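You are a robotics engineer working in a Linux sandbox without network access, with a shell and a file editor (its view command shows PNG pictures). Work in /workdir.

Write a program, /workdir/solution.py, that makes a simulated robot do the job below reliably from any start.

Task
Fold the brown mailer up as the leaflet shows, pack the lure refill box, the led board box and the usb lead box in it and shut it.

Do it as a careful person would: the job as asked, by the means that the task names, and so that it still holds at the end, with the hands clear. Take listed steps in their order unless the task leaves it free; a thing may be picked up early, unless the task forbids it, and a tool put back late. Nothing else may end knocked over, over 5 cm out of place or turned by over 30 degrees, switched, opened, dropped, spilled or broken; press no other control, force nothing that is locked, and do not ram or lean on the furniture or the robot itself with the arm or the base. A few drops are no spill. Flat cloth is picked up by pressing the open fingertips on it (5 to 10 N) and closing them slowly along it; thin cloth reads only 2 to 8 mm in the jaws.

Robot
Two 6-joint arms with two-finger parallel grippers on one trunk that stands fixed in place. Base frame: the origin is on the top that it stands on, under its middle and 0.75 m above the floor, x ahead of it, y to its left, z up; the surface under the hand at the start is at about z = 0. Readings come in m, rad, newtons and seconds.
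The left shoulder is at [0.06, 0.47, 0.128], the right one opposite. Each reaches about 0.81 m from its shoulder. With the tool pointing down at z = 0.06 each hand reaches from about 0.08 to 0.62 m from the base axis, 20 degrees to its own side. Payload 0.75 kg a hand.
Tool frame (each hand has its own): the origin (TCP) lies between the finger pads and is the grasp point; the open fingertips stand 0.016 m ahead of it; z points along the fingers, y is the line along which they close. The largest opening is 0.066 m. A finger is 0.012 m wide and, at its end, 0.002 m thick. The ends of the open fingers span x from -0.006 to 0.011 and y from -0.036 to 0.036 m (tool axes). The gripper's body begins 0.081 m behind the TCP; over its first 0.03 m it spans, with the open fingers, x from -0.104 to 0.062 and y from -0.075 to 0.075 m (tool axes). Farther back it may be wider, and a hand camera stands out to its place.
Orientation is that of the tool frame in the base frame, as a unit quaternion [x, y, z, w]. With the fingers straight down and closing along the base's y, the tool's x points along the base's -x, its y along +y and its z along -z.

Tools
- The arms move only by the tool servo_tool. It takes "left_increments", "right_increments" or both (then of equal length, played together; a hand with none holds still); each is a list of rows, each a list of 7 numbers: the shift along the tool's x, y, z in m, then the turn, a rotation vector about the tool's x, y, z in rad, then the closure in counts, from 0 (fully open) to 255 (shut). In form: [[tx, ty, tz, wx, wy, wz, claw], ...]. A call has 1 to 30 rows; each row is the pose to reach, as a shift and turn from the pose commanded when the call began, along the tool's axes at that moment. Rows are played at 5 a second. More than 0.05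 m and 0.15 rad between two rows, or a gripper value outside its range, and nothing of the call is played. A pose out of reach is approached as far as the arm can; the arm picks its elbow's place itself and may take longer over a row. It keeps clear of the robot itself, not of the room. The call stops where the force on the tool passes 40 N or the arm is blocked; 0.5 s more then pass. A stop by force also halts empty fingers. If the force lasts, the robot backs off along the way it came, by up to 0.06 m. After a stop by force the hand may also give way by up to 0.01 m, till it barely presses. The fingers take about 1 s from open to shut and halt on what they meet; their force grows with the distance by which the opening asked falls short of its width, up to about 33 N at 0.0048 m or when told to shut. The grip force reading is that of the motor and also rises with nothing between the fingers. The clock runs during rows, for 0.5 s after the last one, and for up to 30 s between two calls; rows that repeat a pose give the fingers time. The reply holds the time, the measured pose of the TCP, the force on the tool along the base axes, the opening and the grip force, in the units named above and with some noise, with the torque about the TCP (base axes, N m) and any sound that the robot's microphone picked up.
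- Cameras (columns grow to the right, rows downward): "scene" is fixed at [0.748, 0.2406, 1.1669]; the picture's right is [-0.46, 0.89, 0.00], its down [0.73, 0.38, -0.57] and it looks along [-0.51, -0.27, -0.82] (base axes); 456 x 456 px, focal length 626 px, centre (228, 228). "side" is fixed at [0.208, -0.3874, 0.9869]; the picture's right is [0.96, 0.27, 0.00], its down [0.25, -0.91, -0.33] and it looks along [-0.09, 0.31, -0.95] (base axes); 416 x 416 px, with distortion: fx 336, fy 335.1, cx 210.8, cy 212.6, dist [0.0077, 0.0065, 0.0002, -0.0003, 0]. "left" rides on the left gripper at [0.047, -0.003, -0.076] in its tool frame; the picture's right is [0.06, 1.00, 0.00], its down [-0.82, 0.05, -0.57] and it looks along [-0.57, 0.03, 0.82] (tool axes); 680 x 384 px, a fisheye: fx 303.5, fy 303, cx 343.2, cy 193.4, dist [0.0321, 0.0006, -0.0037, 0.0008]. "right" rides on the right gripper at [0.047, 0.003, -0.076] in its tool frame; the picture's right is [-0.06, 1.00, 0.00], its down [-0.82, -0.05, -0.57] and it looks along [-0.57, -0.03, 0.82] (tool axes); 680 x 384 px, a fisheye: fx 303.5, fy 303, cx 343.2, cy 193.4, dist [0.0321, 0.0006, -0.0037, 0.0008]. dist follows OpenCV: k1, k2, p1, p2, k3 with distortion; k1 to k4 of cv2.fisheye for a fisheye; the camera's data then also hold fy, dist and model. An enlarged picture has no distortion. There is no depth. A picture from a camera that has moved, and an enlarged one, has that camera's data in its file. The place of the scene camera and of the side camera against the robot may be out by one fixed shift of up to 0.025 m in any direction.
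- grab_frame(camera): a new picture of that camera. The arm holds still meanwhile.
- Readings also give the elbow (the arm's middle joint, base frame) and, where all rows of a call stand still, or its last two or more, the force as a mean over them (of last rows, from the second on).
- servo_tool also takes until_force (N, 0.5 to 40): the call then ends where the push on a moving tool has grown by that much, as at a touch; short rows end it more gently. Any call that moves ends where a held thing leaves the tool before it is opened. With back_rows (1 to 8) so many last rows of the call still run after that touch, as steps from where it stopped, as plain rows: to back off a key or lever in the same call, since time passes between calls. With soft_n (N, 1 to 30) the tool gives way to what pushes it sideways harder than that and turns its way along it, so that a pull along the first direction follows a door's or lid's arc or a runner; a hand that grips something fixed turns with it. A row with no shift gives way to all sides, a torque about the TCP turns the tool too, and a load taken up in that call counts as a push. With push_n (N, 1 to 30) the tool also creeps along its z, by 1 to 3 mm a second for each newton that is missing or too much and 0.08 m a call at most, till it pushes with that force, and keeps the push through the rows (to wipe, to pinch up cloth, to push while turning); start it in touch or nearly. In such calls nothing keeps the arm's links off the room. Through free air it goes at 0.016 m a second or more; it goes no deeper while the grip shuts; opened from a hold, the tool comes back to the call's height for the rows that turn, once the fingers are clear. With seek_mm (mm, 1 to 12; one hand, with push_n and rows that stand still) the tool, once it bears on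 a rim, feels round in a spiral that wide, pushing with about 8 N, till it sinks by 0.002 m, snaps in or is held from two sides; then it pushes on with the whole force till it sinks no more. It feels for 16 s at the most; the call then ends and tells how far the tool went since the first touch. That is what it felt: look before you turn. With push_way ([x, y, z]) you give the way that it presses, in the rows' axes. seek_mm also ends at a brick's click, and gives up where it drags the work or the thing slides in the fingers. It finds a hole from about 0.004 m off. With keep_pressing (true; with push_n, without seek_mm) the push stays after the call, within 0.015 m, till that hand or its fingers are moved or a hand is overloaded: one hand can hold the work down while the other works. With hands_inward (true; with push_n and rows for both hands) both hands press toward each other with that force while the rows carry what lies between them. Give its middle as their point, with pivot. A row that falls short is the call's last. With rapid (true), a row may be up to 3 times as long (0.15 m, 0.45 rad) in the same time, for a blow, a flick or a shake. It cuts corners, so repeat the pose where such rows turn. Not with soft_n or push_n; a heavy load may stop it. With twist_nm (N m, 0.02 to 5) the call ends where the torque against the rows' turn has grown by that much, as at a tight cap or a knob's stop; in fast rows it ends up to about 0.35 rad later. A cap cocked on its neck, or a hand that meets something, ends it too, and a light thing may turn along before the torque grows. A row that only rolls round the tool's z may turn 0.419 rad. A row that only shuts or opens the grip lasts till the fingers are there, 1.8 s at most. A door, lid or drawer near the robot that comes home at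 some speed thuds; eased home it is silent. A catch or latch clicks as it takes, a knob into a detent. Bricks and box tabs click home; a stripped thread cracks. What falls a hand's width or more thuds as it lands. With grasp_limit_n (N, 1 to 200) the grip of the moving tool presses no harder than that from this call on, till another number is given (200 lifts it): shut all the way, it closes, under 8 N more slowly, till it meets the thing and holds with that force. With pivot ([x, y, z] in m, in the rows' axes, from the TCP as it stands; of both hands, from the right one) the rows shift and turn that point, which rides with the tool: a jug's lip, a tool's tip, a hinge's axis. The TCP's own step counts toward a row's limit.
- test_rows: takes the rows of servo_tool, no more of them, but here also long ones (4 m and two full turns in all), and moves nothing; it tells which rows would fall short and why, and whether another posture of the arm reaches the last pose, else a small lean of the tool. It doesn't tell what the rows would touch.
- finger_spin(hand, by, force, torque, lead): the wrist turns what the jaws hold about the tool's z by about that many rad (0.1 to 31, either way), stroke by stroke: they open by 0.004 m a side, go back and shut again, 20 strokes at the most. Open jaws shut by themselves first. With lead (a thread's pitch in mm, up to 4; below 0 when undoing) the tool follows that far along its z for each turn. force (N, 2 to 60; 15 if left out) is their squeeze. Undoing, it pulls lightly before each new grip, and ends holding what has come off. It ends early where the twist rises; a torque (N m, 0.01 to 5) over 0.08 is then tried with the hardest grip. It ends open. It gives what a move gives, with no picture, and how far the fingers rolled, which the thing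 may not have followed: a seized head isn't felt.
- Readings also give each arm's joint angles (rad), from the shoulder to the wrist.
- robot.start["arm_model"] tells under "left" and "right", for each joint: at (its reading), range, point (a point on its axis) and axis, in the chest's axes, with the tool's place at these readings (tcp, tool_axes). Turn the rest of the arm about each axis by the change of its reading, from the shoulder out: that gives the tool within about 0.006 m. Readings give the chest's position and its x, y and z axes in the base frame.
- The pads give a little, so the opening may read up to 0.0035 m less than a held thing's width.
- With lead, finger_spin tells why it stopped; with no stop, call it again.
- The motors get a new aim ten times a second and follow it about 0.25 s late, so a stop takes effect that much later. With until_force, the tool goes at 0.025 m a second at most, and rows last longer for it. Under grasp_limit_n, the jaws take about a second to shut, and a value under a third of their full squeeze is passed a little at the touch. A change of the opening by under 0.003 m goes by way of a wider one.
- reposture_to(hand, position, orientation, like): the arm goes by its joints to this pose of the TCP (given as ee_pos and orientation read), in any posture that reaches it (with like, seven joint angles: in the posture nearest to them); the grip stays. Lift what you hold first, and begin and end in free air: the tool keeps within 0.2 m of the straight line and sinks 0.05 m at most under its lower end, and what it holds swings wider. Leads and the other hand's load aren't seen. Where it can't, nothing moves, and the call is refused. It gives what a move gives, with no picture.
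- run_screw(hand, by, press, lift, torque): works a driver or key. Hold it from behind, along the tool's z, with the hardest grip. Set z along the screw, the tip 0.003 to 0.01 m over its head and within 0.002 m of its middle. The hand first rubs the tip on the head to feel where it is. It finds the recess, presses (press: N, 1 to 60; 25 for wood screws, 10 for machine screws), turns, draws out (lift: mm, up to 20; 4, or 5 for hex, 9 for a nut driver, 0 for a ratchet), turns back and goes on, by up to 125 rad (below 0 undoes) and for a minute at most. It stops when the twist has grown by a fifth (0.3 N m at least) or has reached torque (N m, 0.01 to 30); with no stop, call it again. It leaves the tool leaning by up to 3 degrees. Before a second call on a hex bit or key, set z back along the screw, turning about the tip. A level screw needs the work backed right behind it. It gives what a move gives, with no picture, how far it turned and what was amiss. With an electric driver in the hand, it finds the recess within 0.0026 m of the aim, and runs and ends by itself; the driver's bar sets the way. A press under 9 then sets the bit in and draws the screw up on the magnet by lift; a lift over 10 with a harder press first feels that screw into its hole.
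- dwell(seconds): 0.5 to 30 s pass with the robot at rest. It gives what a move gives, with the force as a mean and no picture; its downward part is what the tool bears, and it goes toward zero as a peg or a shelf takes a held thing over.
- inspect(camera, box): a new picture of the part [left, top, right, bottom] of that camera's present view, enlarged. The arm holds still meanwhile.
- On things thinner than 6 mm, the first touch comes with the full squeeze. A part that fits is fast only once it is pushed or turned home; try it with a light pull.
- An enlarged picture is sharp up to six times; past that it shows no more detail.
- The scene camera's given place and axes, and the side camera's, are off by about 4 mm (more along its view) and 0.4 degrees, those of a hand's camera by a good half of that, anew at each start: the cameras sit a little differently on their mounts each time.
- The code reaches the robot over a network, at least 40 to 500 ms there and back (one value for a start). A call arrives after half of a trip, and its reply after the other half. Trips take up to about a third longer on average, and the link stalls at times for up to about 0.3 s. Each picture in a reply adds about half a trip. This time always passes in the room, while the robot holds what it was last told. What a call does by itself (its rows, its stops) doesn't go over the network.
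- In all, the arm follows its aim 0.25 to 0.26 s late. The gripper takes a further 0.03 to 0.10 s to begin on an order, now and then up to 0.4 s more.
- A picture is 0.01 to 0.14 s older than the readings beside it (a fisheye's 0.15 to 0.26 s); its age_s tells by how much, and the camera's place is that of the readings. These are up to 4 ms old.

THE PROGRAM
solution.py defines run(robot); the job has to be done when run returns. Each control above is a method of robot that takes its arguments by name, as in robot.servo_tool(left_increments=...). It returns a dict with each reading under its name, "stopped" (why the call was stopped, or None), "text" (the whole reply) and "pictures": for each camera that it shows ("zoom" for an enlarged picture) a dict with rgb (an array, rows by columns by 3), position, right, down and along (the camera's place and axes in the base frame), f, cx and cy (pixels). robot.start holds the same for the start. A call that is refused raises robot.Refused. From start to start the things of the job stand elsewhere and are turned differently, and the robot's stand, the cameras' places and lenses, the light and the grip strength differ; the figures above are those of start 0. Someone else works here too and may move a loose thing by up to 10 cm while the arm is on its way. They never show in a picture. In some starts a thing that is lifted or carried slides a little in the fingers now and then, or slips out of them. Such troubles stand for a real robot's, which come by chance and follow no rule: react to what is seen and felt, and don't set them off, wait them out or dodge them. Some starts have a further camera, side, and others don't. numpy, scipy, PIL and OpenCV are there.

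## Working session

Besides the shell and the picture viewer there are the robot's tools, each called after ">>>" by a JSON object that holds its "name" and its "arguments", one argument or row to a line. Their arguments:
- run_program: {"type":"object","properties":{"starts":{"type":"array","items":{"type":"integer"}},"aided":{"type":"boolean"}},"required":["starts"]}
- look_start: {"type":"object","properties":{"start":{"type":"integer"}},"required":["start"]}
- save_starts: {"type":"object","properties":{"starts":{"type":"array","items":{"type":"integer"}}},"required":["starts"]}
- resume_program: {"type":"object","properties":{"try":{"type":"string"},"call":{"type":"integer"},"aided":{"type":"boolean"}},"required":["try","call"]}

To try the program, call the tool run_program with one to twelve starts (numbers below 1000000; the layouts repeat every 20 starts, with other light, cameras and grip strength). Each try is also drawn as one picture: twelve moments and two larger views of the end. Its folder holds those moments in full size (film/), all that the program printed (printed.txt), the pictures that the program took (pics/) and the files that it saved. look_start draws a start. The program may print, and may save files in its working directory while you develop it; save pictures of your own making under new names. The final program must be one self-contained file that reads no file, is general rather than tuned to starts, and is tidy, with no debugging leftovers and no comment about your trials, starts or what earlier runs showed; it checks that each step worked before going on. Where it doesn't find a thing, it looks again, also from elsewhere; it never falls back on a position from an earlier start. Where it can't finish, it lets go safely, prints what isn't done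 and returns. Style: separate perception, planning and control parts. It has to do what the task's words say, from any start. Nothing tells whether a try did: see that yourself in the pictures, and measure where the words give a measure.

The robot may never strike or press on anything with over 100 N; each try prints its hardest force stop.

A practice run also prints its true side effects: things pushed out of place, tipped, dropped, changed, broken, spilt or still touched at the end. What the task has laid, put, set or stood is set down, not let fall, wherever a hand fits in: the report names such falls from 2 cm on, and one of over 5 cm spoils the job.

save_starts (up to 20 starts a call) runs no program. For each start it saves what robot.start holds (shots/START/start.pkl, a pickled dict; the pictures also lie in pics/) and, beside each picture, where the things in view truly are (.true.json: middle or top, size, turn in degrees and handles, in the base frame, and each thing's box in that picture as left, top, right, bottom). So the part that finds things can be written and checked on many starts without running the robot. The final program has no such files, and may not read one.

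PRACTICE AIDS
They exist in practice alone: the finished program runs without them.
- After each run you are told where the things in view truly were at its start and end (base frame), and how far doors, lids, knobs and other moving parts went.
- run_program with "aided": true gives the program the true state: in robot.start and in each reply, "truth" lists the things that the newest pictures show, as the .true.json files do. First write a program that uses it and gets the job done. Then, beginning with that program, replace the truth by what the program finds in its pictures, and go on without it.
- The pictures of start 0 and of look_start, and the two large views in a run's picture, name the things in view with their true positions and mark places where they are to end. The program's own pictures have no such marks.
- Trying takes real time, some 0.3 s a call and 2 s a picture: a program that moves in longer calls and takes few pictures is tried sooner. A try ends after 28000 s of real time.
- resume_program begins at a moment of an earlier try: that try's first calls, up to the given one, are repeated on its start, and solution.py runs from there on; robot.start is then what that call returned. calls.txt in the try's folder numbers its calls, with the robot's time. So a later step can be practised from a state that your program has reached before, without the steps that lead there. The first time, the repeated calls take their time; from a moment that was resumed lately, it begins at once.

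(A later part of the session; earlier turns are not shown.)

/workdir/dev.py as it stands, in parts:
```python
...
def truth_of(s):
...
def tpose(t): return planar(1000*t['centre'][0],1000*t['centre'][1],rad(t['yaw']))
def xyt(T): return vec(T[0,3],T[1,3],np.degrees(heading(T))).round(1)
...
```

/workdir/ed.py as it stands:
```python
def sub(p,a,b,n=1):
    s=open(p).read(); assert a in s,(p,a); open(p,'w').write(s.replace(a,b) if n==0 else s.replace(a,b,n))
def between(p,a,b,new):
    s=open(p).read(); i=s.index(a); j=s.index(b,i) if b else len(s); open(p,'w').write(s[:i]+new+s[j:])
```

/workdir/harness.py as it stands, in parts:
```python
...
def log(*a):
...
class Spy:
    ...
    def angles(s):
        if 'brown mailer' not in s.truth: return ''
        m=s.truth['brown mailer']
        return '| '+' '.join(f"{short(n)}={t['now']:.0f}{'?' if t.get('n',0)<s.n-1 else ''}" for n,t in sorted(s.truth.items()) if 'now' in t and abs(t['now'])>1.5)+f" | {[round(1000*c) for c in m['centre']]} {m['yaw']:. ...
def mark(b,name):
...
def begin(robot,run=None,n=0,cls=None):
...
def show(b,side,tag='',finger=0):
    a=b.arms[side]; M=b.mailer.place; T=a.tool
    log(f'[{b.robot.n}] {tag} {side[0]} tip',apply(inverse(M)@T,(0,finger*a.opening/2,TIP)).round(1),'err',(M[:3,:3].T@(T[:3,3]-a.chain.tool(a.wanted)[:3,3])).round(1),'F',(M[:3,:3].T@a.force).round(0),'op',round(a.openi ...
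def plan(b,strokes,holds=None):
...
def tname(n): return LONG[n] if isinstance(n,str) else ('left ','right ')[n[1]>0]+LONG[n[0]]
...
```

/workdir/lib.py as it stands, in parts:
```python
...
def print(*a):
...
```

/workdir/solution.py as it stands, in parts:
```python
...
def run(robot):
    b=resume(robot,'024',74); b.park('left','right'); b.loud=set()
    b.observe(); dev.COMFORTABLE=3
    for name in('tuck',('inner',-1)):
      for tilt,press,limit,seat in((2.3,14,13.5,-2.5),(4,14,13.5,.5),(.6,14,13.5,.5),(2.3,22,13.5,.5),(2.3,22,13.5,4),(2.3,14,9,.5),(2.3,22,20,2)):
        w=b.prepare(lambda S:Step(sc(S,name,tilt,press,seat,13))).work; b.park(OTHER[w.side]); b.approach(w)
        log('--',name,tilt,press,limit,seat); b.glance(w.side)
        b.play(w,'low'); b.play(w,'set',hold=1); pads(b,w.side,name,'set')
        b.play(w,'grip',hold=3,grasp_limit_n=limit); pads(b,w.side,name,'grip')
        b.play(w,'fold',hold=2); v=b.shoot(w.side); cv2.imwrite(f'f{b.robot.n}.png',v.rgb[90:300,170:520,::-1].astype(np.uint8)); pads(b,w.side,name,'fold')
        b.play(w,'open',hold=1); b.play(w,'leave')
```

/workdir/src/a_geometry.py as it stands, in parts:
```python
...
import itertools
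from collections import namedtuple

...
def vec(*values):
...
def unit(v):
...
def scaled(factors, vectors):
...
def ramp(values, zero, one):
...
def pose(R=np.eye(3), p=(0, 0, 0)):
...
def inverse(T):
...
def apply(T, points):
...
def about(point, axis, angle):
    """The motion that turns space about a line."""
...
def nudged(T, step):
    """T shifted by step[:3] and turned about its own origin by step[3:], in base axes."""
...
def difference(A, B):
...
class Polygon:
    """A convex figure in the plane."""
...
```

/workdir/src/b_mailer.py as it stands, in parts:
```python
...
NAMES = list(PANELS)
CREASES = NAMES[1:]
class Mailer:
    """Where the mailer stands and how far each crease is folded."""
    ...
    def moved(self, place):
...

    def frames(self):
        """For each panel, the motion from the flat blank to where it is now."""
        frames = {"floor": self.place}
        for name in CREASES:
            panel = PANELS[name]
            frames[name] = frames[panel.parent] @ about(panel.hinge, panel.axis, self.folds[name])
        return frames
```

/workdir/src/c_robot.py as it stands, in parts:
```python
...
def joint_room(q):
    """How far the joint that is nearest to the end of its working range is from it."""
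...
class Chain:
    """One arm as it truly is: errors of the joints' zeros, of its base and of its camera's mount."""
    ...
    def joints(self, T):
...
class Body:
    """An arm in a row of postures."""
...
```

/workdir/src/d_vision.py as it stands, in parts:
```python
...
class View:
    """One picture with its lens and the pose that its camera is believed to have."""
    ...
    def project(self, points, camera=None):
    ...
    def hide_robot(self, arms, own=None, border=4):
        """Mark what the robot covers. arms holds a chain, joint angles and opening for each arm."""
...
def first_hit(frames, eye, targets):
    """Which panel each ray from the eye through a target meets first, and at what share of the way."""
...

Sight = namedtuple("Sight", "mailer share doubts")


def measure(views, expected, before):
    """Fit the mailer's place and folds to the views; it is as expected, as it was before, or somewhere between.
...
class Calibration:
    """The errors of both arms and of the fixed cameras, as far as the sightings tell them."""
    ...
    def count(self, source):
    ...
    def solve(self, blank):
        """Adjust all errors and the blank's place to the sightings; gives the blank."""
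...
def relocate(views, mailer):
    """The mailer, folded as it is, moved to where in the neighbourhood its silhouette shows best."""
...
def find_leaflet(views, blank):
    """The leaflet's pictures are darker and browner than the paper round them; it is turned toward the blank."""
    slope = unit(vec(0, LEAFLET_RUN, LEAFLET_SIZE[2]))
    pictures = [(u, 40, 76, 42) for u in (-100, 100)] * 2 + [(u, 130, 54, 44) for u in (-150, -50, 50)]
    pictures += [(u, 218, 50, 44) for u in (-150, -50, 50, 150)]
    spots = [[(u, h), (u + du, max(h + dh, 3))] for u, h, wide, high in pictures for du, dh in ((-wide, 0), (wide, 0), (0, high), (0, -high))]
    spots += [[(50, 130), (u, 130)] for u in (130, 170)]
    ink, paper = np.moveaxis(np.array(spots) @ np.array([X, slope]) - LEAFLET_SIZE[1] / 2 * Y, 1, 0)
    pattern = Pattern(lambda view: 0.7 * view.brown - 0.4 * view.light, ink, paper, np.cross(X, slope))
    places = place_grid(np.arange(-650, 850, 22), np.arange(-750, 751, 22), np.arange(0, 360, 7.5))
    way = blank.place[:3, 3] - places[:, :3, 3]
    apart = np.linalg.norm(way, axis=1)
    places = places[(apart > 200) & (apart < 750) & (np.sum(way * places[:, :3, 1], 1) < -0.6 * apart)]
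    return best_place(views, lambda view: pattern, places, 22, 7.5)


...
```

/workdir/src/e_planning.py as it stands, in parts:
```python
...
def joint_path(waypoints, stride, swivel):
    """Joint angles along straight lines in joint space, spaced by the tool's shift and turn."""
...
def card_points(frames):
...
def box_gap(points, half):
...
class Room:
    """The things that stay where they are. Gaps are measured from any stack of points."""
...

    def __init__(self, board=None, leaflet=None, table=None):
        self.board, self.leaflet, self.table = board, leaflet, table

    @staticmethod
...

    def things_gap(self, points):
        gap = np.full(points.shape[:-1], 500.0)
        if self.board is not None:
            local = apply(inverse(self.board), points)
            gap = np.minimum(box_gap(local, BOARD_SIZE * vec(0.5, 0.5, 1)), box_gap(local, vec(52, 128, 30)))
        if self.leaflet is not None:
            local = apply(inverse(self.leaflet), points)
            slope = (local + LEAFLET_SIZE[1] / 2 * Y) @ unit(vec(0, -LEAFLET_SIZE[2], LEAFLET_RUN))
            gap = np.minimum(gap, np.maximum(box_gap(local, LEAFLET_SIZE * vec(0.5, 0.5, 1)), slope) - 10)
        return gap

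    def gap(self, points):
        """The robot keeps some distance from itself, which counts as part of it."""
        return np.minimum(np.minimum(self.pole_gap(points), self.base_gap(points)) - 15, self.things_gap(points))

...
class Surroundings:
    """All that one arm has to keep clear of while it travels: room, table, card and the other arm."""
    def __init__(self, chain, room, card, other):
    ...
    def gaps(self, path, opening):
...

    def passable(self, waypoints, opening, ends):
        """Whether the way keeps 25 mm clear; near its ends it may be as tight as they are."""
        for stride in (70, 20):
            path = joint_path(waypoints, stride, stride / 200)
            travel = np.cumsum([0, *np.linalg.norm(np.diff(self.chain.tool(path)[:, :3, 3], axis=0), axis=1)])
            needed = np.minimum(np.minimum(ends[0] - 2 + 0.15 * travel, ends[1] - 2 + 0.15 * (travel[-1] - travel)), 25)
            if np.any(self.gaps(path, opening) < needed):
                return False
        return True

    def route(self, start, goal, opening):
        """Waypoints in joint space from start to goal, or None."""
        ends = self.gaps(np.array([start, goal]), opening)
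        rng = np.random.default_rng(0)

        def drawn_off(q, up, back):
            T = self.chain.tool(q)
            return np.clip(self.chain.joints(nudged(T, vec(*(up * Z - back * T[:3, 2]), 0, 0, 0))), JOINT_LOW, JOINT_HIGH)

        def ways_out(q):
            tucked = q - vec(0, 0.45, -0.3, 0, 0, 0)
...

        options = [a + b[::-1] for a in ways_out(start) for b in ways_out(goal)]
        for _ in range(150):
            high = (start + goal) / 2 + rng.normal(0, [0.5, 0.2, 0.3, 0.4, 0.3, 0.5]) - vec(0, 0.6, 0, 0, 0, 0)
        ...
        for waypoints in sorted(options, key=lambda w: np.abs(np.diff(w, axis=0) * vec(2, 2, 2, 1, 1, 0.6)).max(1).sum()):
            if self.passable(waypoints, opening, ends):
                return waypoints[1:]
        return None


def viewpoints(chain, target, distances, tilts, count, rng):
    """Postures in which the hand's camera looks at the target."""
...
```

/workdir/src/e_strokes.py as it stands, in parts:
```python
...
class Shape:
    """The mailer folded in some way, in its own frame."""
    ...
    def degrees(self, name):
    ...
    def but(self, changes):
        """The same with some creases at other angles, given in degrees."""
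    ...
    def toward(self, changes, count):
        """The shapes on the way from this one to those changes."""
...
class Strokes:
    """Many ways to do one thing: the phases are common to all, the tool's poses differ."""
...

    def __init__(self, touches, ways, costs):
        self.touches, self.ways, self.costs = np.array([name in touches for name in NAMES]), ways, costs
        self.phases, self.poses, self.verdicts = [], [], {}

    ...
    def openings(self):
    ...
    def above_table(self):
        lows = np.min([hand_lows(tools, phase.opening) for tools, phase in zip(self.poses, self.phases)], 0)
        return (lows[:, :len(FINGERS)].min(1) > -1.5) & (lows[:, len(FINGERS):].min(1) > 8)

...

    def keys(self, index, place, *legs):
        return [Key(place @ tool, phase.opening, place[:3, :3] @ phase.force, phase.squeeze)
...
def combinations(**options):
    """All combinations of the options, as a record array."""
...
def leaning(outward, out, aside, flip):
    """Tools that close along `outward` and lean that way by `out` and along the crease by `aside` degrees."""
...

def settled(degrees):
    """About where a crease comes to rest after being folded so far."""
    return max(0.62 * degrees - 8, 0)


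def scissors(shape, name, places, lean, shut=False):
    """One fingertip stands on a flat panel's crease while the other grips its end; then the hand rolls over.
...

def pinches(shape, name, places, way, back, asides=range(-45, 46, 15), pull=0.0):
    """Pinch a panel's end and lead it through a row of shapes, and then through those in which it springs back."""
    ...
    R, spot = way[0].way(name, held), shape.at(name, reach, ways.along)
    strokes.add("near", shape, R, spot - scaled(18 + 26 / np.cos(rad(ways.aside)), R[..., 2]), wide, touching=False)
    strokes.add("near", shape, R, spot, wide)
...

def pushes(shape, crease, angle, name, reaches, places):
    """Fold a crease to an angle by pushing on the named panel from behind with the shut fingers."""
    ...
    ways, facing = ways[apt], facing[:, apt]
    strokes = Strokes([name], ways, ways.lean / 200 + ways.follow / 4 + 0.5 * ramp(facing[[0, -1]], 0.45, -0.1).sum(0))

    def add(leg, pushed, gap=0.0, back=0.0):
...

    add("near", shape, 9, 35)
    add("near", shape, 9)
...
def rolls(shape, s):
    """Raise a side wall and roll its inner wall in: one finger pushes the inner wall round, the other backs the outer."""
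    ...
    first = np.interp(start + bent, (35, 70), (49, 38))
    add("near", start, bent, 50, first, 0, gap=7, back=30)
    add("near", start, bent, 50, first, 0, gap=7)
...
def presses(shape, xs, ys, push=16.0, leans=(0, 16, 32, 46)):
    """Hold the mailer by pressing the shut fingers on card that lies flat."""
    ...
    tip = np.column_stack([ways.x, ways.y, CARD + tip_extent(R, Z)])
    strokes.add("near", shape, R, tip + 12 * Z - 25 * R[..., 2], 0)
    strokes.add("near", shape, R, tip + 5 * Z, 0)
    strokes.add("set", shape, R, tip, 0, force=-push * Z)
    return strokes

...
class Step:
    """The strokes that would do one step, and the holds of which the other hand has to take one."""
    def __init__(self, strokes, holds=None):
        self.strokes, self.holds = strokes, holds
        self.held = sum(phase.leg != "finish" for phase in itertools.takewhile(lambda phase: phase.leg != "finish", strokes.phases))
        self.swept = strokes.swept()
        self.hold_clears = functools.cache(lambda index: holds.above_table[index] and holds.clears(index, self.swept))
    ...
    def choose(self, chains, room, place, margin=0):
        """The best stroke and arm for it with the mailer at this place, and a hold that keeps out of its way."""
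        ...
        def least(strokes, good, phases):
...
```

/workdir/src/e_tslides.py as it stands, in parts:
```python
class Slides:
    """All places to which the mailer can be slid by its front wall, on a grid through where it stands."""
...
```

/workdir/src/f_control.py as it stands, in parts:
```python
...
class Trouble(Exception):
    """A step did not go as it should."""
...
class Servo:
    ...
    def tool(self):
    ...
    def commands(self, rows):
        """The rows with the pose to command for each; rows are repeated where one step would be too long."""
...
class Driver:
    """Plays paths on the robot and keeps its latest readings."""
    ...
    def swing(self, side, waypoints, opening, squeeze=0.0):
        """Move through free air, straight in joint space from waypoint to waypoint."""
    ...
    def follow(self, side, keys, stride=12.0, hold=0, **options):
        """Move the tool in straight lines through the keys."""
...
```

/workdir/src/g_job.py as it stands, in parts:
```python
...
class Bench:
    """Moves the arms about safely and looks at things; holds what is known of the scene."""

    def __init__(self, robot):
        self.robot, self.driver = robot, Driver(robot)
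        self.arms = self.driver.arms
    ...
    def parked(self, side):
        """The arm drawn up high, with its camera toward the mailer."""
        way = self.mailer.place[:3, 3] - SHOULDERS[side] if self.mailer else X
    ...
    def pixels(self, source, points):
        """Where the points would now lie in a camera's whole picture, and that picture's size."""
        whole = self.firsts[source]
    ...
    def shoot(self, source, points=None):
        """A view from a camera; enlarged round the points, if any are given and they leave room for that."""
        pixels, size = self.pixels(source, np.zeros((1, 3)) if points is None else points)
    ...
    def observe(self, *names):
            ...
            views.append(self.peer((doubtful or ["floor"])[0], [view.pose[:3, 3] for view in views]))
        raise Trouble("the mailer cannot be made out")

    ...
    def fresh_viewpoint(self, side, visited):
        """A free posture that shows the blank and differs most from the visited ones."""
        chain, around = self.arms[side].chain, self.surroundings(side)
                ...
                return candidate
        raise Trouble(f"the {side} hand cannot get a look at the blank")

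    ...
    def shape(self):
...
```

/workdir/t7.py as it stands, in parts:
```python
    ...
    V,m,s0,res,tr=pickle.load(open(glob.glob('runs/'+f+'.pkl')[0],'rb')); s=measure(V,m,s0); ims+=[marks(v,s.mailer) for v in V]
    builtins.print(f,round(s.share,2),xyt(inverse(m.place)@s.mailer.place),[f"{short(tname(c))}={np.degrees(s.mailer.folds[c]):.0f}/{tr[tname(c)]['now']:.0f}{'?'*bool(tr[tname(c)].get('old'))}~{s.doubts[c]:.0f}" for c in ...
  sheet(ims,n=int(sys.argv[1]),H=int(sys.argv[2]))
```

View /workdir/my/g.png

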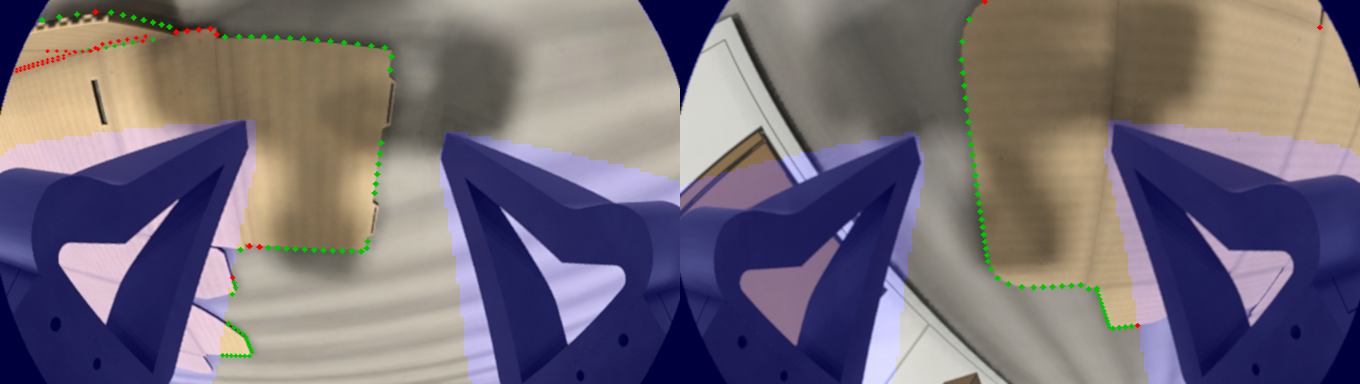

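```bash
cd /workdir && python3 - <<'E'
from ed import *
p='src/e_strokes.py'
sub(p,'''    def __init__(self, touches, ways, costs):
        self.touches, self.ways, self.costs = np.array([name in touches for name in NAMES]), ways, costs
''','''    def __init__(self, touches, ways, costs, grip=200, wait=0):
        """grip limits the jaws' force; wait is how many seconds the crease is held at its farthest."""
        self.touches, self.ways, self.costs = np.array([name in touches for name in NAMES]), ways, costs
        self.grip, self.wait = grip, wait
''')
sub(p,"(lows[:, :len(FINGERS)].min(1) > -1.5)","(lows[:, :len(FINGERS)].min(1) > -2.5)")
between(p,'def scissors(','def pinches(','''def stand_on(strokes, shape, name, R, seat, opening, press):
    """The phases in which the inner fingertip comes down at seat mm from a crease, the other beyond the panel's end."""
    panel, ways = PANELS[name], strokes.ways
    anvil = panel.hinge + scaled(ways.along, panel.axis) + seat * panel.outward + scaled(CARD / 2 + 6 * np.abs(np.sin(rad(ways.aside))), Z)
    strokes.add("hover", shape, R, anvil + (14 + panel.length * np.sin(shape.folds[name])) * Z, opening, -ways.flip)
    strokes.add("near", shape, R, anvil + 4 * Z, opening, -ways.flip)
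    strokes.add("set", shape, R, anvil, opening, -ways.flip, press / 5)
    strokes.add("set", shape, R, anvil, opening, -ways.flip, press)
    return anvil


def scissors(shape, name, places, lean, shift=0.0):
    """One fingertip stands on a flat panel's crease while the other grips its end; then the hand rolls over.

    A panel that already stands steeply slides up the finger as the jaws shut, till it is pinched.
    """
    panel, start = PANELS[name], shape.degrees(name)
    flat, steep = start < 10, start > 32
    seat, press = max(panel.length * np.cos(rad(start)) - 59.5, -0.8) + shift, -(20 if flat else 15) * Z
    leads, leans = np.linspace(start, 90 if steep else start, 4), np.linspace(0, lean, 4)
    after = shape.but({name: settled(leads[-1] + lean - 12 * steep)})

    def span(lead):
        return max(panel.length * (np.cos(rad(lead)) - 0.15 * np.sin(rad(lead))) - seat, 2)

    ways = combinations(along=places, aside=(-32, -16, 0, 16, 32), flip=(-1, 1))
    strokes = Strokes([name, panel.parent], ways, np.abs(ways.aside) / 40, grip=25 if steep else 11 if flat else 16)
    R, inner = leaning(panel.outward, 2.8 * flat, ways.aside, ways.flip), -ways.flip
    anvil = stand_on(strokes, shape, name, R, seat, min(span(start) + 22, 65), press)
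    strokes.add("grip", shape, R, anvil, span(start), inner, press, 12)
    for lead, angle in list(zip(leads, leans))[1:]:
        roll, turned = about(panel.hinge, panel.axis, rad(angle)), shape.but({name: lead + angle})
        point = apply(roll, anvil) if seat > 0 else anvil
        strokes.add("fold", turned, roll[:3, :3] @ R, point, span(lead), inner, press, 12)
    R = roll[:3, :3] @ R
    strokes.add("open", turned, R, point, OPEN, inner, press)
    strokes.add("leave", after, R, point + 3 * Z, OPEN, inner)
    strokes.add("leave", after, R, point + 10 * Z - (50 if steep else 25) * R[..., 2], OPEN, inner)
    return strokes


def cracks(shape, name, places, angle):
    """Like a nutcracker: one fingertip stands well inside a raised wall, the other presses the wall down toward it."""
    panel, start, press, lean = PANELS[name], shape.degrees(name), -20 * Z, 32
    inside = min(58 - panel.length * np.cos(rad(start)), 44)
    ways = combinations(along=places, aside=(-32, -16, 0, 16, 32), flip=(-1, 1))
    strokes = Strokes([name, panel.parent], ways, np.abs(ways.aside) / 40, wait=10)
    after = shape.but({name: settled(angle) + 2})

    def span(wall, hand):
        wall, between = rad(wall), rad(wall - hand)
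        at_tip = (inside * np.sin(wall) + CARD / 2) / np.sin(between)
        at_end = inside * np.cos(rad(hand)) + panel.length * (np.cos(between) - 0.14 * np.sin(between))
        return min(max(at_tip, at_end), 65)

    def add(leg, shape, hand, opening, **more):
        strokes.add(leg, shape, leaning(panel.outward, -hand, ways.aside, ways.flip), anvil, opening, -ways.flip, **more)

    anvil = stand_on(strokes, shape, name, leaning(panel.outward, 0, ways.aside, ways.flip), -inside, 65, press)
    for wall, hand in ((max(start, 85), lean / 2), (100, lean), (125, lean), (angle, lean)):
        add("fold", shape.but({name: wall}), hand, span(wall, hand), force=press, squeeze=3.0 * (wall > 100))
    add("open", after, lean, 65, force=press)
    add("leave", after, 10, 65, force=press / 4)
    anvil = anvil + 75 * Z
    add("leave", after, 10, 65)
    return strokes


''')
sub(p,'strokes.add("near", shape, R, spot - scaled(18','strokes.add("hover", shape, R, spot - scaled(18')
sub(p,'def pushes(shape, crease, angle, name, reaches, places):','def pushes(shape, crease, angle, name, reaches, places, wait=0):')
sub(p,"0.5 * ramp(facing[[0, -1]], 0.45, -0.1).sum(0))","0.5 * ramp(facing[[0, -1]], 0.45, -0.1).sum(0)\n                      + 0.3 * (ways.along != places[0]), wait=wait)")
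sub(p,'add("near", shape, 9, 35)','add("hover", shape, 9, 35)')
sub(p,'add("near", start, bent, 50, first, 0, gap=7, back=30)','add("hover", start, bent, 50, first, 0, gap=7, back=30)')
sub(p,'strokes.add("near", shape, R, tip + 12 * Z - 25','strokes.add("hover", shape, R, tip + 12 * Z - 25')
sub(p,'''    strokes.add("set", shape, R, tip, 0, force=-push * Z)
''','''    strokes.add("set", shape, R, tip, 0, force=-push / 5 * Z)
    strokes.add("set", shape, R, tip, 0, force=-push * Z)
''')
sub(p,'''def settled(degrees):
    """About where a crease comes to rest after being folded so far."""
    return max(0.62 * degrees - 8, 0)
''','''def settled(degrees):
    """About where a crease comes to rest after being folded so far."""
    return max(0.62 * degrees - 8, 0)
''')
sub(p,'''        self.held = sum(phase.leg != "finish" for phase in itertools.takewhile(lambda phase: phase.leg != "finish", strokes.phases))
''','''        self.held = len(list(itertools.takewhile(lambda phase: phase.leg != "finish", strokes.phases)))
''')
p='src/e_planning.py'
between(p,'    def passable(','        ends = self.gaps(','''    def passable(self, waypoints, opening, ends, clearance):
        """Whether the way keeps so far clear; near its ends it may be as tight as they are."""
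        for stride in (70, 20):
            path = joint_path(waypoints, stride, stride / 200)
            travel = np.cumsum([0, *np.linalg.norm(np.diff(self.chain.tool(path)[:, :3, 3], axis=0), axis=1)])
            needed = np.minimum(ends[0] + clearance / 170 * travel, ends[1] + clearance / 170 * (travel[-1] - travel)) - 3
            if np.any(self.gaps(path, opening) < np.minimum(needed, clearance)):
                return False
        return True

    def route(self, start, goal, opening, clearance):
        """Waypoints in joint space from start to goal, or None."""
''')
sub(p,"self.passable(waypoints, opening, ends):","self.passable(waypoints, opening, ends, clearance):")
sub(p,"for _ in range(150):","for _ in range(90):")
sub(p,'''    def __init__(self, board=None, leaflet=None, table=None):
        self.board, self.leaflet, self.table = board, leaflet, table
''','''    def __init__(self, blank, board, leaflet):
        """The table is only trusted to reach a little beyond what was found standing on it."""
        self.board, self.leaflet = board, leaflet
        corners = vec((-1, -1, 0), (-1, 1, 0), (1, 1, 0), (1, -1, 0)) / 2
        feet = [apply(blank, EDGES.point), apply(board, corners * BOARD_SIZE), apply(leaflet, corners * LEAFLET_SIZE),
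                *(shoulder + corners * 2 * BASE_RADIUS for shoulder in SHOULDERS.values())]
        self.table = Polygon(np.vstack(feet)[:, :2])
        self.table.offsets += 40
''')
between(p,'    def things_gap(','    def gap(','''    def things_gap(self, points):
        local = apply(inverse(self.board), points)
        board = np.minimum(box_gap(local, BOARD_SIZE * vec(0.5, 0.5, 1)), box_gap(local, vec(52, 128, 30)))
        local = apply(inverse(self.leaflet), points)
        slope = (local + LEAFLET_SIZE[1] / 2 * Y) @ unit(vec(0, -LEAFLET_SIZE[2], LEAFLET_RUN))
        return np.minimum(board, np.maximum(box_gap(local, LEAFLET_SIZE * vec(0.5, 0.5, 1)), slope) - 10)

''')
E
cat > src/e_umoves.py <<'E'


# ---- What is to be done next, by the leaflet's order ----

SIDES = (-1, 1)
EARS = [(ear, s) for ear in ("front ear", "back ear") for s in SIDES]
Move = namedtuple("Move", "name crease step")


def side_holds(shape, push):
    return presses(shape, (-135, -110, 110, 135), (-30, 30), push)


def lifting(shape, tries, name):
    """Raise a panel from the table with one hand. The fingers keep off the front's notch and the inner walls' tabs."""
    places = (-62, -30, 30, 62) if name == "front" else (-35, 0, 35) if name == "tuck" else (0,)
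    lean = 45 if shape.degrees(name) > 32 else 50
    return Step(scissors(shape, name, places, lean, shift=(0, 0, -1.3, 1.3)[tries % 4] * (shape.degrees(name) < 10)))


def overfolding_front(shape, tries):
    return Step(cracks(shape, "front", (-45, 0, 45), min(148 + 4 * tries, 158)))


def lifting_lid(shape, tries):
    """Lead the lid up by its tuck flap; a light pull keeps it straight, so that the back wall's crease gives."""
    tuck, top = max(shape.degrees("tuck"), 44), 100
    way = [shape.but({"back": back, "lid": lid, "tuck": flap})
           for back, lid, flap in ((0, 0, tuck), (15, 6, tuck - 5), (35, 10, tuck - 20), (55, 12, 10), (78, 13, 5), (top, 14, 0))]
    back = [shape.but({"back": back, "lid": 4, "tuck": flap}) for back, flap in ((80, 10), (settled(top), 15))]
    way = way[:1] + [led for led in way[1:] if led.degrees("back") > shape.degrees("back")]
    way[0] = way[0].but({"back": shape.degrees("back"), "lid": shape.degrees("lid")})
    return Step(pinches(shape, "tuck", (0, -40, 40), way, back, pull=2), side_holds(shape, 20))


def overfolding_back(shape, tries):
    return Step(pushes(shape, "back", min(147 + 2 * tries, 151), "lid", (12, 30), (-55, 55), wait=10), side_holds(shape, 16))


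def folding_ear(shape, tries, name):
    """Push an ear in, low down, where that bends its wall least."""
    (ear, s), angle = name, min(150 + 5 * tries, 160)
    places = [s * (1 if ear == "front ear" else -1) * (BACK_Y + height) for height in (18, 30)]
    return Step(pushes(shape, name, angle, name, (36,), places), presses(shape, -s * vec(0, 60, 120), (-25, 25), 18))


def rolling(shape, tries, s):
    return Step(rolls(shape, s), presses(shape, -s * vec(38, 48, 56), (-22, -8, 8, 22), 20, (0, 8, 16, 26)))


def is_rolled(shape, s):
    return shape.degrees(("outer", s)) > 80 and shape.degrees(("top", s)) + shape.degrees(("inner", s)) > 165


def wall_moves(shape, tries):
    """The moves of which one is due for the walls to stand; none when they do. tries counts the moves by name."""
    def short(crease, name, degrees, leeway=1.5):
        return shape.degrees(crease) < degrees - leeway * tries[name, crease]

    def move(name, crease, step, *more):
        return Move((name, crease), crease, lambda shape: step(shape, tries[name, crease], *more))

    if all(shape.degrees(ear) < 45 for ear in EARS):
        if short("front", "lift", 58):
            return [move("lift", "front", lifting, "front")]
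        if short("front", "overfold", 83):
            return [move("overfold", "front", overfolding_front)]
        ends = [("inner", -1), ("inner", 1)] + ["tuck"] * (shape.degrees("back") < 15)
        if moves := [move("lift", end, lifting, end) for end in ends if short(end, "lift", 29, 0.7)]:
            return moves
        if short("back", "lift", 42):
            return [move("lift", "back", lifting_lid)]
        if short("back", "overfold", 83):
            return [move("overfold", "back", overfolding_back)]
    open_sides = [s for s in SIDES if not is_rolled(shape, s)]
    if moves := [move("fold", ear, folding_ear, ear) for ear in EARS if ear[1] in open_sides and short(ear, "fold", 81)]:
        return moves
    return [move("roll", ("inner", s), rolling, s) for s in open_sides]
E
python3 - <<'E'
import sys; sys.path.insert(0,'/workdir')
from dev import *
for n in EARS: print(n,PANELS[n].axis)
E
```

```text
('front ear', -1) [ 0.  1. -0.]
('front ear', 1) [ 0. -1.  0.]
('back ear', -1) [ 0.  1. -0.]
('back ear', 1) [ 0. -1.  0.]
```

```bash
cd /workdir && cp src/g_job.py my/g_job_old.py && rm src/g_job.py && cat > src/g_bench.py <<'E'


RAISED = vec(0, -0.6, 1.6, 0, 2.05, 0)
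CREDIBLE = 0.7


class Bench:
    """Moves the arms about safely and looks at things; holds what is known of the scene.

    mailer is the mailer as it should be now, and seen as it was last measured.
    """

    def __init__(self, robot):
        self.robot, self.driver = robot, Driver(robot)
        self.arms = self.driver.arms
        self.calibration, self.room, self.mailer, self.seen = Calibration(), None, None, None
        self.firsts = {name: View(picture, name, self.arms[name].read_q if name in SHOULDERS else None)
                       for name, picture in robot.start["pictures"].items()}
        self.fixed = [name for name in self.firsts if name not in SHOULDERS]
        self.rng = np.random.default_rng(1)

    @property
    def chains(self):
        return {side: arm.chain for side, arm in self.arms.items()}

    @property
    def shape(self):
        return Shape(self.mailer.folds)

    @property
    def card(self):
        return card_points(self.mailer.frames())

    # ---- Travelling ----

    def surroundings(self, side, other_at=None):
        other = self.arms[OTHER[side]]
        q, opening = other_at or (other.q, other.opening)
        return Surroundings(self.arms[side].chain, self.room, self.card, Body(other.chain, q[None], opening))

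    def routes(self, goals, order, clearance):
        """Waypoints for the arms if they go to their goals (posture and opening) in this order, or None."""
        ways = {}
        for side in order:
            arm, (goal, opening) = self.arms[side], goals[side]
            around = self.surroundings(side, goals[OTHER[side]] if ways else None)
            ways[side] = around.route(arm.wanted, goal, max(opening, arm.grip), clearance)
            if ways[side] is None:
                return None
        return ways

    def travel(self, goals, clearances=(25, 8)):
        """Bring one arm or both to their goals; tells whether there was a way."""
        options = itertools.product(clearances, itertools.permutations(goals))
        ways = next(filter(None, (self.routes(goals, order, clearance) for clearance, order in options)), None)
        for side, waypoints in (ways or {}).items():
            if not self.driver.swing(side, waypoints, goals[side][1]):
                self.back_off(side)
                return False
        return ways is not None

    def back_off(self, side, opening=None):
        """Draw a hand back along its fingers and a little up."""
        arm = self.arms[side]
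        tool, opening = arm.tool, arm.opening if opening is None else opening
        drawn = nudged(tool, vec(*(10 * Z - 45 * tool[:3, 2]), 0, 0, 0))
        self.driver.follow(side, [Key(tool, opening), Key(drawn if joint_room(arm.chain.joints(drawn)) > -0.1 else tool, opening)])

    def parked(self, side):
        """The arm drawn up high, with its camera toward the mailer."""
        way = self.mailer.place[:3, 3] - SHOULDERS[side]
        return RAISED + vec(np.arctan2(way[1], way[0]), 0, 0, 0, 0, 0)

    def park(self, *sides):
        for _ in range(3):
            goals = {side: (self.parked(side), self.arms[side].grip) for side in sides
                     if np.abs(self.arms[side].wanted - self.parked(side)).max() > 0.3}
            if not goals or self.travel(goals):
                return
            for side in goals:
                self.back_off(side)
        raise Trouble("an arm finds no way out")

    # ---- Looking ----

    def pixels(self, source, points):
        """Where the points would now lie in a camera's whole picture, and that picture's size."""
        whole = self.firsts[source]
        camera = whole.pose
        if source in SHOULDERS:
            camera = self.arms[source].tool @ inverse(Chain(source).tool(whole.read_q)) @ whole.read_pose
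        return whole.project(points, camera), vec(*whole.size)

    def shoot(self, source, points=None):
        """A view from a camera; enlarged round the points, if any are given and they leave room for that."""
        pixels, size = self.pixels(source, np.zeros((1, 3)) if points is None else points)
        low, high = pixels.min(0), pixels.max(0)
        half = max(0.56 * (high - low).max(), 40)
        if points is None or half > 0.55 * size.min():
            picture = self.robot.grab_frame(camera=source)["pictures"][source]
        else:
            half = min(half, size.min() / 2)
            middle = np.clip((low + high) / 2, half, size - half)
            box = [int(v) for v in (*(middle - half), *(middle + half))]
            picture = self.robot.inspect(camera=source, box=box)["pictures"]["zoom"]
        view = View(picture, source, self.arms[source].read_q if source in SHOULDERS else None)
        view.pose = self.calibration.camera(view)
        view.hide_robot([(arm.chain, arm.q, arm.opening) for arm in self.arms.values()], source)
        return view

    def glance(self, sources, *creases):
        """Measure the mailer with these cameras as the arms stand; tells whether it and the creases were made out."""
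        sight = measure([self.shoot(source, self.card) for source in sources], self.mailer, self.seen)
        if sight.share < CREDIBLE or sight.doubtful(creases):
            return False
        self.mailer = self.seen = sight.mailer
        return True

    def observe(self, *creases):
        """Measure the mailer with the arms out of the way, and from elsewhere till the creases are certain."""
        self.park(*SHOULDERS)
        views = [self.shoot(source, self.card) for source in ("scene", *SHOULDERS)]
        for attempt in range(5):
            sight = measure(views, self.mailer, self.seen)
            if sight.share < CREDIBLE:
                found = relocate(views, self.mailer)
                sight = max(sight, measure(views, found, self.seen.moved(found.place)), key=lambda sight: sight.share)
            if sight.share >= CREDIBLE:
                self.mailer = sight.mailer
                if not sight.doubtful(creases) or attempt >= 2:
                    self.seen = self.mailer
                    return
            points = self.card[CARD_PANELS == NAMES.index((sight.doubtful(creases) or ["floor"])[0])]
            views.append(self.peer(points, [view.pose[:3, 3] for view in views], self.card))
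        raise Trouble("the mailer cannot be made out")

    def peer(self, points, eyes, framed):
        """A hand camera's view of the points, from a free place that shows them and is far from the eyes used so far."""
        options = []
        for side, chain in self.chains.items():
            q = viewpoints(chain, points.mean(0), (260, 380), (0, 60), 300, self.rng)[:25]
            for posture in q[self.surroundings(side).gaps(q, OPEN) > 50] if len(q) else ():
                eye = apply(chain.tool(posture), CAMERA_AT)
                shown = np.mean(first_hit(self.mailer.frames(), eye, points)[1] > 0.98)
                options.append((shown * min(cdist([eye], eyes).min(), 250), side, posture))
        for _, side, posture in sorted(options, key=lambda option: -option[0])[:4]:
            if self.travel({side: (posture, OPEN)}, (25,)):
                view = self.shoot(side, framed)
                self.park(side)
                return view
        raise Trouble("no hand can get a better look")

    # ---- Getting to know the scene ----

    def survey(self):
        """Draw the arms up, find blank, board and leaflet, and calibrate arms and cameras against the blank."""
        for side, arm in self.arms.items():
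            self.driver.swing(side, [np.append(arm.q[0], RAISED[1:])], OPEN)
        for _ in range(3):
            views = [self.shoot(source) for source in self.fixed]
            self.mailer = self.seen = Mailer(self.search(views, find_blank, "the mailer's blank"))
            for side in SHOULDERS:
                self.driver.swing(side, [self.parked(side)], OPEN)
                views.append(self.shoot(side))
            self.furnish(views)
            if self.calibrate():
                for view in views:
                    view.pose = self.calibration.camera(view)
                return self.furnish(views)
        raise Trouble("the cameras cannot be calibrated against the blank")

    def search(self, views, finder, what):
        """The place of a thing; while the views don't show it, the raised hands look round and add more."""
        for waist, side in [*itertools.product((0, 0.9, -0.9, 1.9, -1.9), SHOULDERS), (None, None)]:
            found = finder(views)
            if found.score > (0.6 if side else 0.4):
                return found.place
            if side:
                inward = -np.sign(SHOULDERS[side][1])
                self.driver.swing(side, [np.append(np.clip(inward + waist, -2.15, 2.15), RAISED[1:])], OPEN)
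                views.append(self.shoot(side))
        raise Trouble(f"{what} is not to be found")

    def furnish(self, views):
        board = self.search(views, functools.partial(find_board, blank=self.mailer), "the board")
        leaflet = self.search(views, functools.partial(find_leaflet, blank=self.mailer), "the leaflet")
        self.room = Room(self.mailer.place, board, leaflet)

    def calibrate(self):
        """Look at the flat blank from many postures; tells whether all went well and the blank lay still."""
        def use(view):
            self.calibration.sight(view, self.mailer)
            self.mailer = self.seen = self.calibration.solve(self.mailer)
            for name, arm in self.arms.items():
                arm.chain = Chain(name, self.calibration.errors[name])

        self.calibration = Calibration()
        for source in self.fixed:
            use(self.shoot(source, self.card))
        for side, arm in self.arms.items():
            visited = []
            while self.calibration.count(side) < 7 and len(visited) < self.calibration.count(side) + 5:
                visited.append(self.fresh_viewpoint(side, visited))
                if self.travel({side: (visited[-1], OPEN)}, (25,)):
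                    use(self.shoot(side))
            self.park(side)
        before = self.mailer
        return min(map(self.calibration.count, SHOULDERS)) == 7 and self.glance(self.fixed) and before.offset(self.mailer) < 5

    def fresh_viewpoint(self, side, visited):
        """A free posture that shows the blank and differs most from the visited ones."""
        chain, around = self.arms[side].chain, self.surroundings(side)
        targets = apply(self.mailer.place, self.rng.uniform((-70, -20, 0), (70, 110, 0), (3000, 3)))
        farthest = 300 if visited else 380
        q = viewpoints(chain, targets, (farthest - 110, farthest), (0, 55), len(targets), self.rng)
        scale = vec(3, 2, 2, 1.5, 1.5, 0.7)
        novelty = cdist(q * scale, np.array(visited) * scale).min(1) if visited else -np.abs(q - self.parked(side)).sum(1)
        for candidate in q[np.argsort(-np.minimum(novelty, 2.2) - 0.2 * self.rng.random(len(q)))]:
            if around.gaps(candidate[None], OPEN)[0] > 55:
                return candidate
        raise Trouble(f"the {side} hand cannot get a look at the blank")
E
cat > src/h_job.py <<'E'


# ======================================================================================
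# The job
# ======================================================================================

COMFORTABLE = 2.0


class Job(Bench):
    """Plans each move, plays it, and looks whether it worked."""

    def prepare(self, moves):
        """One of the moves and a plan for it; where all are awkward or impossible, the mailer is slid first."""
        for slid in range(6):
            best, steps = None, []
            for move in moves:
                steps.append(move.step(self.shape))
                plan = steps[-1].choose(self.chains, self.room, self.mailer.place)
                if plan and plan.cost < COMFORTABLE + 0.5 * slid:
                    return move, plan
                if plan and (best is None or plan.cost < best[1].cost):
                    best = move, plan
            if slid == 5 or self.shape.degrees("front") < 40:
                break
            slides = Slides(self.shape, self.mailer.place, self.chains, self.room)
            way = next(filter(None, (slides.toward(step, best[1].cost - 0.4 if best else np.inf) for step in steps)), None)
            if way is None:
                break
            self.slide(*way)
        if best is None:
            raise Trouble(f"the arms cannot get at the mailer to {' '.join(map(str, moves[0].name))}")
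        return best

    def hover(self, *choices):
        """Bring the hands to where their strokes begin and look; tells whether the mailer is still as planned for."""
        planned = self.mailer
        goals = {choice.side: (choice.joints[0], choice.strokes.openings[0]) for choice in choices}
        self.park(*(SHOULDERS.keys() - goals.keys()))
        if not self.travel(goals, (25,)):
            self.park(*goals)
            if not self.travel(goals):
                self.observe()
                return False
        if not self.glance(goals) and not self.glance([*goals, *self.fixed]):
            self.observe()
            if planned.offset(self.mailer) > 12 or not self.travel(goals):
                return False
        return planned.offset(self.mailer) < 12

    def play(self, choice, *legs, stride=9.0, **options):
        keys = choice.keys(self.mailer.place, *legs)
        return not keys or self.driver.follow(choice.side, keys, stride, **options)

    def set_on(self, choice):
        """From hovering to the first touch."""
        return self.play(choice, "hover", "near", hold=1) and self.play(choice, "set", hold=1)

    def let_go(self, hold):
        self.driver.follow(hold.side, hold.keys(self.mailer.place, "hover", "near")[::-1])

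    def slide(self, grip, places):
        """Pinch the front wall and slide the mailer through the places."""
        if not self.hover(grip):
            return
        if self.set_on(grip) and self.play(grip, "grip", hold=3, grasp_limit_n=200) and 0.3 < self.arms[grip.side].opening < 8:
            keys = [grip.keys(pose(p=Z) @ place, "grip")[0] for place in places]
            self.driver.follow(grip.side, keys, 16)
            reached = min(zip(keys, places), key=lambda pair: np.abs(difference(pair[0].tool, self.arms[grip.side].tool)) @ vec(1, 1, 1, 100, 100, 100))
            self.mailer, self.seen = self.mailer.moved(reached[1]), self.seen.moved(reached[1])
        self.play(grip, "open", "leave")
        self.check([grip.side], "front")

    def check(self, sides, crease):
        if not self.glance([*sides, "scene"], crease):
            self.observe(crease)

    def stroke(self, work, hold):
        """Play a stroke, with the other hand holding the mailer if need be; tells whether nothing stopped it."""
        strokes = work.strokes
        if not ((hold is None or self.set_on(hold)) and self.set_on(work)
                and self.play(work, "grip", hold=3, grasp_limit_n=strokes.grip)
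                and self.play(work, "fold", hold=2, grasp_limit_n=strokes.grip)):
            return False
        if work.keys(self.mailer.place, "finish"):
            self.let_go(hold)
            self.mailer, hold = Mailer(self.mailer.place, strokes.shape_after("fold").folds), self.park(hold.side)
            if not self.play(work, "finish", stride=6, hold=4):
                return False
        if strokes.wait:
            self.robot.dwell(seconds=strokes.wait)
        self.play(work, "back", "open", "leave")
        if hold:
            self.let_go(hold)
        return True

    def carry_out(self, moves):
        """Make one of the moves and measure what came of it; gives the move."""
        for _ in range(4):
            move, (_, work, hold) = self.prepare(moves)
            choices = [work] if hold is None else [hold, work]
            if not self.hover(*choices):
                continue
            if not self.stroke(work, hold):
                for choice in choices[::-1]:
                    self.back_off(choice.side, min(self.arms[choice.side].opening + 10, OPEN))
            self.mailer = Mailer(self.mailer.place, work.strokes.shape_after("leave").folds)
            self.check([choice.side for choice in choices], move.crease)
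            return move
        raise Trouble("the hands cannot get to the mailer")

    def work_off(self, due):
        """Make moves till none is due."""
        tries = Counter()
        while moves := due(self.shape, tries):
            if tries[moves[0].name] >= 9:
                raise Trouble(f"it does not work to {' '.join(map(str, moves[0].name))}")
            tries[self.carry_out(moves).name] += 1
E
python3 - <<'E'
from ed import *
sub('src/a_geometry.py','from collections import namedtuple','from collections import Counter, namedtuple')
sub('src/b_mailer.py','''    def frames(self):''','''    def offset(self, other):
        """About how far the other stands from this one, at the floor's corners."""
        step = difference(self.place, other.place)
        return np.linalg.norm(step[:3]) + 100 * np.linalg.norm(step[3:])

    def frames(self):''')
sub('src/d_vision.py','''Sight = namedtuple("Sight", "mailer share doubts")
''','''class Sight(namedtuple("Sight", "mailer share doubts")):
    def doubtful(self, creases):
        return [name for name in creases if self.doubts[name] > 9]
''')
sub('src/e_strokes.py','''    def keys(self, index, place, *legs):''','''    def shape_after(self, leg):
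        return [phase.shape for phase in self.phases if phase.leg == leg][-1]

    def keys(self, index, place, *legs):''')
E
cat > exp.py <<'E'
from harness import *
def notes(c): w=c.strokes.ways; return c.side[0].upper()+':'+','.join(f'{n[:3]}={w[n][c.index]:g}' for n in w.dtype.names)
def _gs(v):
    d=dict(v.__dict__); d['rgb']=d['rgb'].astype(np.uint8)
    for k in('light','brown','green'): d.pop(k,None)
    return d
def _ss(v,d):
    v.__dict__.update(d); v.rgb=v.rgb.astype(np.float32); s=cv2.GaussianBlur(v.rgb,(0,0),0.8)+8
    v.light=np.log(s.mean(2)); v.brown=np.log(s[...,0]/s[...,2]); v.green=np.log(s[...,1]/np.sqrt(s[...,0]*s[...,2]))
View.__getstate__=_gs; View.__setstate__=_ss
def _gr(r): d=dict(r.__dict__); d.pop('field',None); return d
Room.__getstate__=_gr
_measure=dev.measure; LAST={}
def spy_measure(V,m,s0):
    s=_measure(V,m,s0); LAST.update(V=V,m=m,s0=s0,s=s); return s
dev.measure=spy_measure
def believed(m): return ' '.join(f'{short(tname(c))}={np.degrees(a):.0f}' for c,a in m.folds.items() if a)
class Dev(Job):
    loud={'fold','finish'}; snaps=False
    def report(b,tag,m0,creases=()):
        tr=b.robot.truth; n=b.robot.n; s=LAST['s']
        pickle.dump((LAST['V'],LAST['m'],LAST['s0'],s.mailer,dict(tr)),open(f'o{n}.pkl','wb'))
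        bad=[f"{short(tname(c))}={np.degrees(s.mailer.folds[c]):.0f}/{tr[tname(c)]['now']:.0f}" for c in CREASES if tr.get(tname(c),{}).get('n',0)>n-len(LAST['V']) and abs(np.degrees(s.mailer.folds[c])-tr[tname(c)]['now'])>4]
        log(f'  [{n}] {tag} sh{s.share:.2f} mv',xyt(inverse(m0.place)@s.mailer.place),*(['BAD',*bad] if bad else []),*[f'{short(tname(c))}~{d:.0f}' for c,d in s.doubts.items() if d>12 or c in creases])
    def observe(b,*names):
        m=b.mailer
        try: Job.observe(b,*names)
        finally: b.report('seen',m,names)
    def glance(b,src,*names):
        m=b.mailer; s=Job.glance(b,src,*names); b.report('glance'+'' if s else 'NO',m,names); return s
    def prepare(b,moves):
        t=time.process_time(); mv,p=Job.prepare(b,moves)
        log(' plan',mv.name,round(p.cost,2),*[notes(c) for c in p[1:] if c],f'{time.process_time()-t:.0f}s'); return mv,p
    def slide(b,grip,places):
        log(' slide',notes(grip),xyt(places[0]),'->',xyt(places[-1]),len(places)); Job.slide(b,grip,places)
    def travel(b,goals,*a):
        r=Job.travel(b,goals,*a)
        if not r: log('  no travel',list(goals),a)
        return r
    def play(b,c,*legs,**o):
        n=b.robot.n; r=Job.play(b,c,*legs,**o)
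        if b.robot.n==n: return r
        if not r or set(legs)&b.loud: show(b,c.side,'+'.join(legs)+('' if r else ' STOPPED'))
        if {'fold','finish'}&set(legs) and b.snaps: b.snap()
        return r
    def snap(b,cam='scene'):
        v=b.shoot(cam,apply(b.mailer.place,[(x,y,z) for x in(-150,150) for y in(-80,80) for z in (0,120)])); cv2.imwrite(f'f{b.robot.n}.png',v.rgb[:,:,::-1].astype(np.uint8)); log('    snap',b.robot.n,b.robot.angles())
    def carry_out(b,moves):
        mv=Job.carry_out(b,moves); mark(b,believed(b.mailer)); return mv
    def search(b,views,finder,what):
        def f(V):
            t=time.process_time(); r=finder(V); log('  find',what,len(V),round(r.score,2),xyt(r.place),f'{time.process_time()-t:.0f}s'); return r
        return Job.search(b,views,f,what)
    def calibrate(b):
        r=Job.calibrate(b); log('  calibrated',r,xyt(b.mailer.place),[b.calibration.count(s) for s in b.calibration.errors]); return r
def resume(robot,run,n): return begin(robot,run,n,Dev)
def guarded(f):
    def run(robot):
        try: f(robot)
        except Exception: log(traceback.format_exc()[-1200:])
    return run
E
python3 - <<'E'
from ed import *
sub('harness.py',"""' '.join(f"{short(n)}={t['now']:.0f}{'?' if t.get('n',0)<s.n-1 else ''}" for""","""' '.join(f"{short(n)}={t['now']:.0f}{'?' if t.get('n',0)<s.n-3 else ''}" for""")
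sub('harness.py',"'op',round(a.opening,1),b.robot.angles())","'op',round(a.opening,1))")
E
cat > mock.py <<'E'
"""offline: plan the whole job on ideal kinematics.  python3 mock.py 0 1 2"""
from exp import *
import exp,harness,sys
exp.log=harness.log=dev.print=log=builtins.print
ROOMS={**pickle.load(open('my/rooms0.pkl','rb')),**pickle.load(open('my/rooms1.pkl','rb'))}
class FakeDriver(Driver):
    def __init__(s,robot):
        Driver.__init__(s,robot); s.t=0
    def play(s,side,rows,free=False,**o):
        a=s.arms[side]; c=a.commands(rows); s.t+=.2*len(c)+.8; a.command=c[-1][1]
        if joint_room(np.array([r.q for r in rows])).min()<-.15: log('   OUT OF RANGE',side)
        a.aim=a.read_q=rows[-1].q; a.grip,a.push,a.squeeze=rows[-1][1:]; a.opening=a.grip; return True
class R:
    n=0
    def __init__(s,k): s.start=pickle.load(open(f'shots/{k}/start.pkl','rb'))
    def dwell(s,seconds): pass
class Mock(Job):
    def __init__(b,k):
        Job.__init__(b,R(k)); b.driver=FakeDriver(b.robot); b.arms=b.driver.arms; T=truth_of(k); b.T=T
        b.mailer=b.seen=Mailer(tpose(T['brown mailer'])); b.room=Room(b.mailer.place,tpose(T['spares board']) if 'spares board' in T else ROOMS[k][0],ROOMS[k][1]); b.slid=0; b.costs=[]
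        for s in SHOULDERS: b.driver.swing(s,[b.parked(s)],OPEN)
    def glance(b,*a): b.seen=b.mailer; b.driver.t+=1; return True
    def observe(b,*a): b.park(*SHOULDERS); b.seen=b.mailer
    def prepare(b,moves):
        t=time.process_time(); mv,p=Job.prepare(b,moves); b.costs.append(round(p.cost,1))
        if V: log(' plan',mv.name,round(p.cost,2),*[notes(c) for c in p[1:] if c],f'{time.process_time()-t:.0f}s t={b.driver.t:.0f}')
        return mv,p
    def slide(b,grip,places):
        b.slid+=1
        if V: log(' slide',notes(grip),xyt(places[0]),'->',xyt(places[-1]),len(places))
        Job.slide(b,grip,places)
    def travel(b,goals,*a):
        t=time.process_time(); r=Job.travel(b,goals,*a)
        if not r and V: log('  no travel',list(goals),a,round(time.process_time()-t))
        return r
V=os.environ.get('V')
def save(b,f):
    r=b.robot; b.robot=b.driver.robot=None; fs=b.firsts; b.firsts=None; pickle.dump(b.__dict__,open(f,'wb')); b.robot=b.driver.robot=r; b.firsts=fs
def load(k,tag):
    b=Mock(k); r,fs=b.robot,b.firsts; b.__dict__.update(pickle.load(open(f'my/m{k}{tag}.pkl','rb'))); b.robot=b.driver.robot=r; b.firsts=fs; return b
if __name__=='__main__':
  import mock
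  for k in map(int,sys.argv[1:]):
    b=mock.Mock(k); t=time.process_time(); r='ok'
    try: b.work_off(wall_moves)
    except Trouble as e: r='TROUBLE '+str(e)+' | '+believed(b.mailer)
    save(b,f'my/m{k}.pkl')
    log(k,r,xyt(b.mailer.place),'slides',b.slid,f'sim {b.driver.t:.0f} cpu {time.process_time()-t:.0f}',*b.costs,flush=True)
E
export OMP_NUM_THREADS=1; (V=1 timeout 500 python3 mock.py 8 > my/a.txt 2>&1 &  V=1 timeout 500 python3 mock.py 0 > my/b.txt 2>&1; wait); cat my/a.txt my/b.txt
```

```text
 plan ('lift', 'front') 0.17 R:alo=62,asi=0,fli=1 1s t=6
 plan ('lift', 'front') 0.23 R:alo=62,asi=0,fli=1 0s t=23
 plan ('lift', 'front') 0.62 L:alo=30,asi=16,fli=1 0s t=38
 plan ('overfold', 'front') 0.0 R:alo=0,asi=0,fli=1 0s t=62
Traceback (most recent call last):
  File "/workdir/mock.py", line 45, in <module>
    try: b.work_off(wall_moves)
         ~~~~~~~~~~^^^^^^^^^^^^
  File "/workdir/src/h_job.py", line 115, in work_off
    while moves := due(self.shape, tries):
                   ~~~^^^^^^^^^^^^^^^^^^^
  File "/workdir/src/e_umoves.py", line 68, in wall_moves
    ends = [("inner", -1), ("inner", 1)] + ["tuck"] * (shape.degrees("back") < 15)
                                           ~~~~~~~~~^~~~~~~~~~~~~~~~~~~~~~~~~~~~~~
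TypeError: can't multiply sequence by non-int of type 'numpy.bool'
0 TROUBLE the arms cannot get at the mailer to lift front |  [  86. -189.   33.] slides 0 sim 7 cpu 1
```

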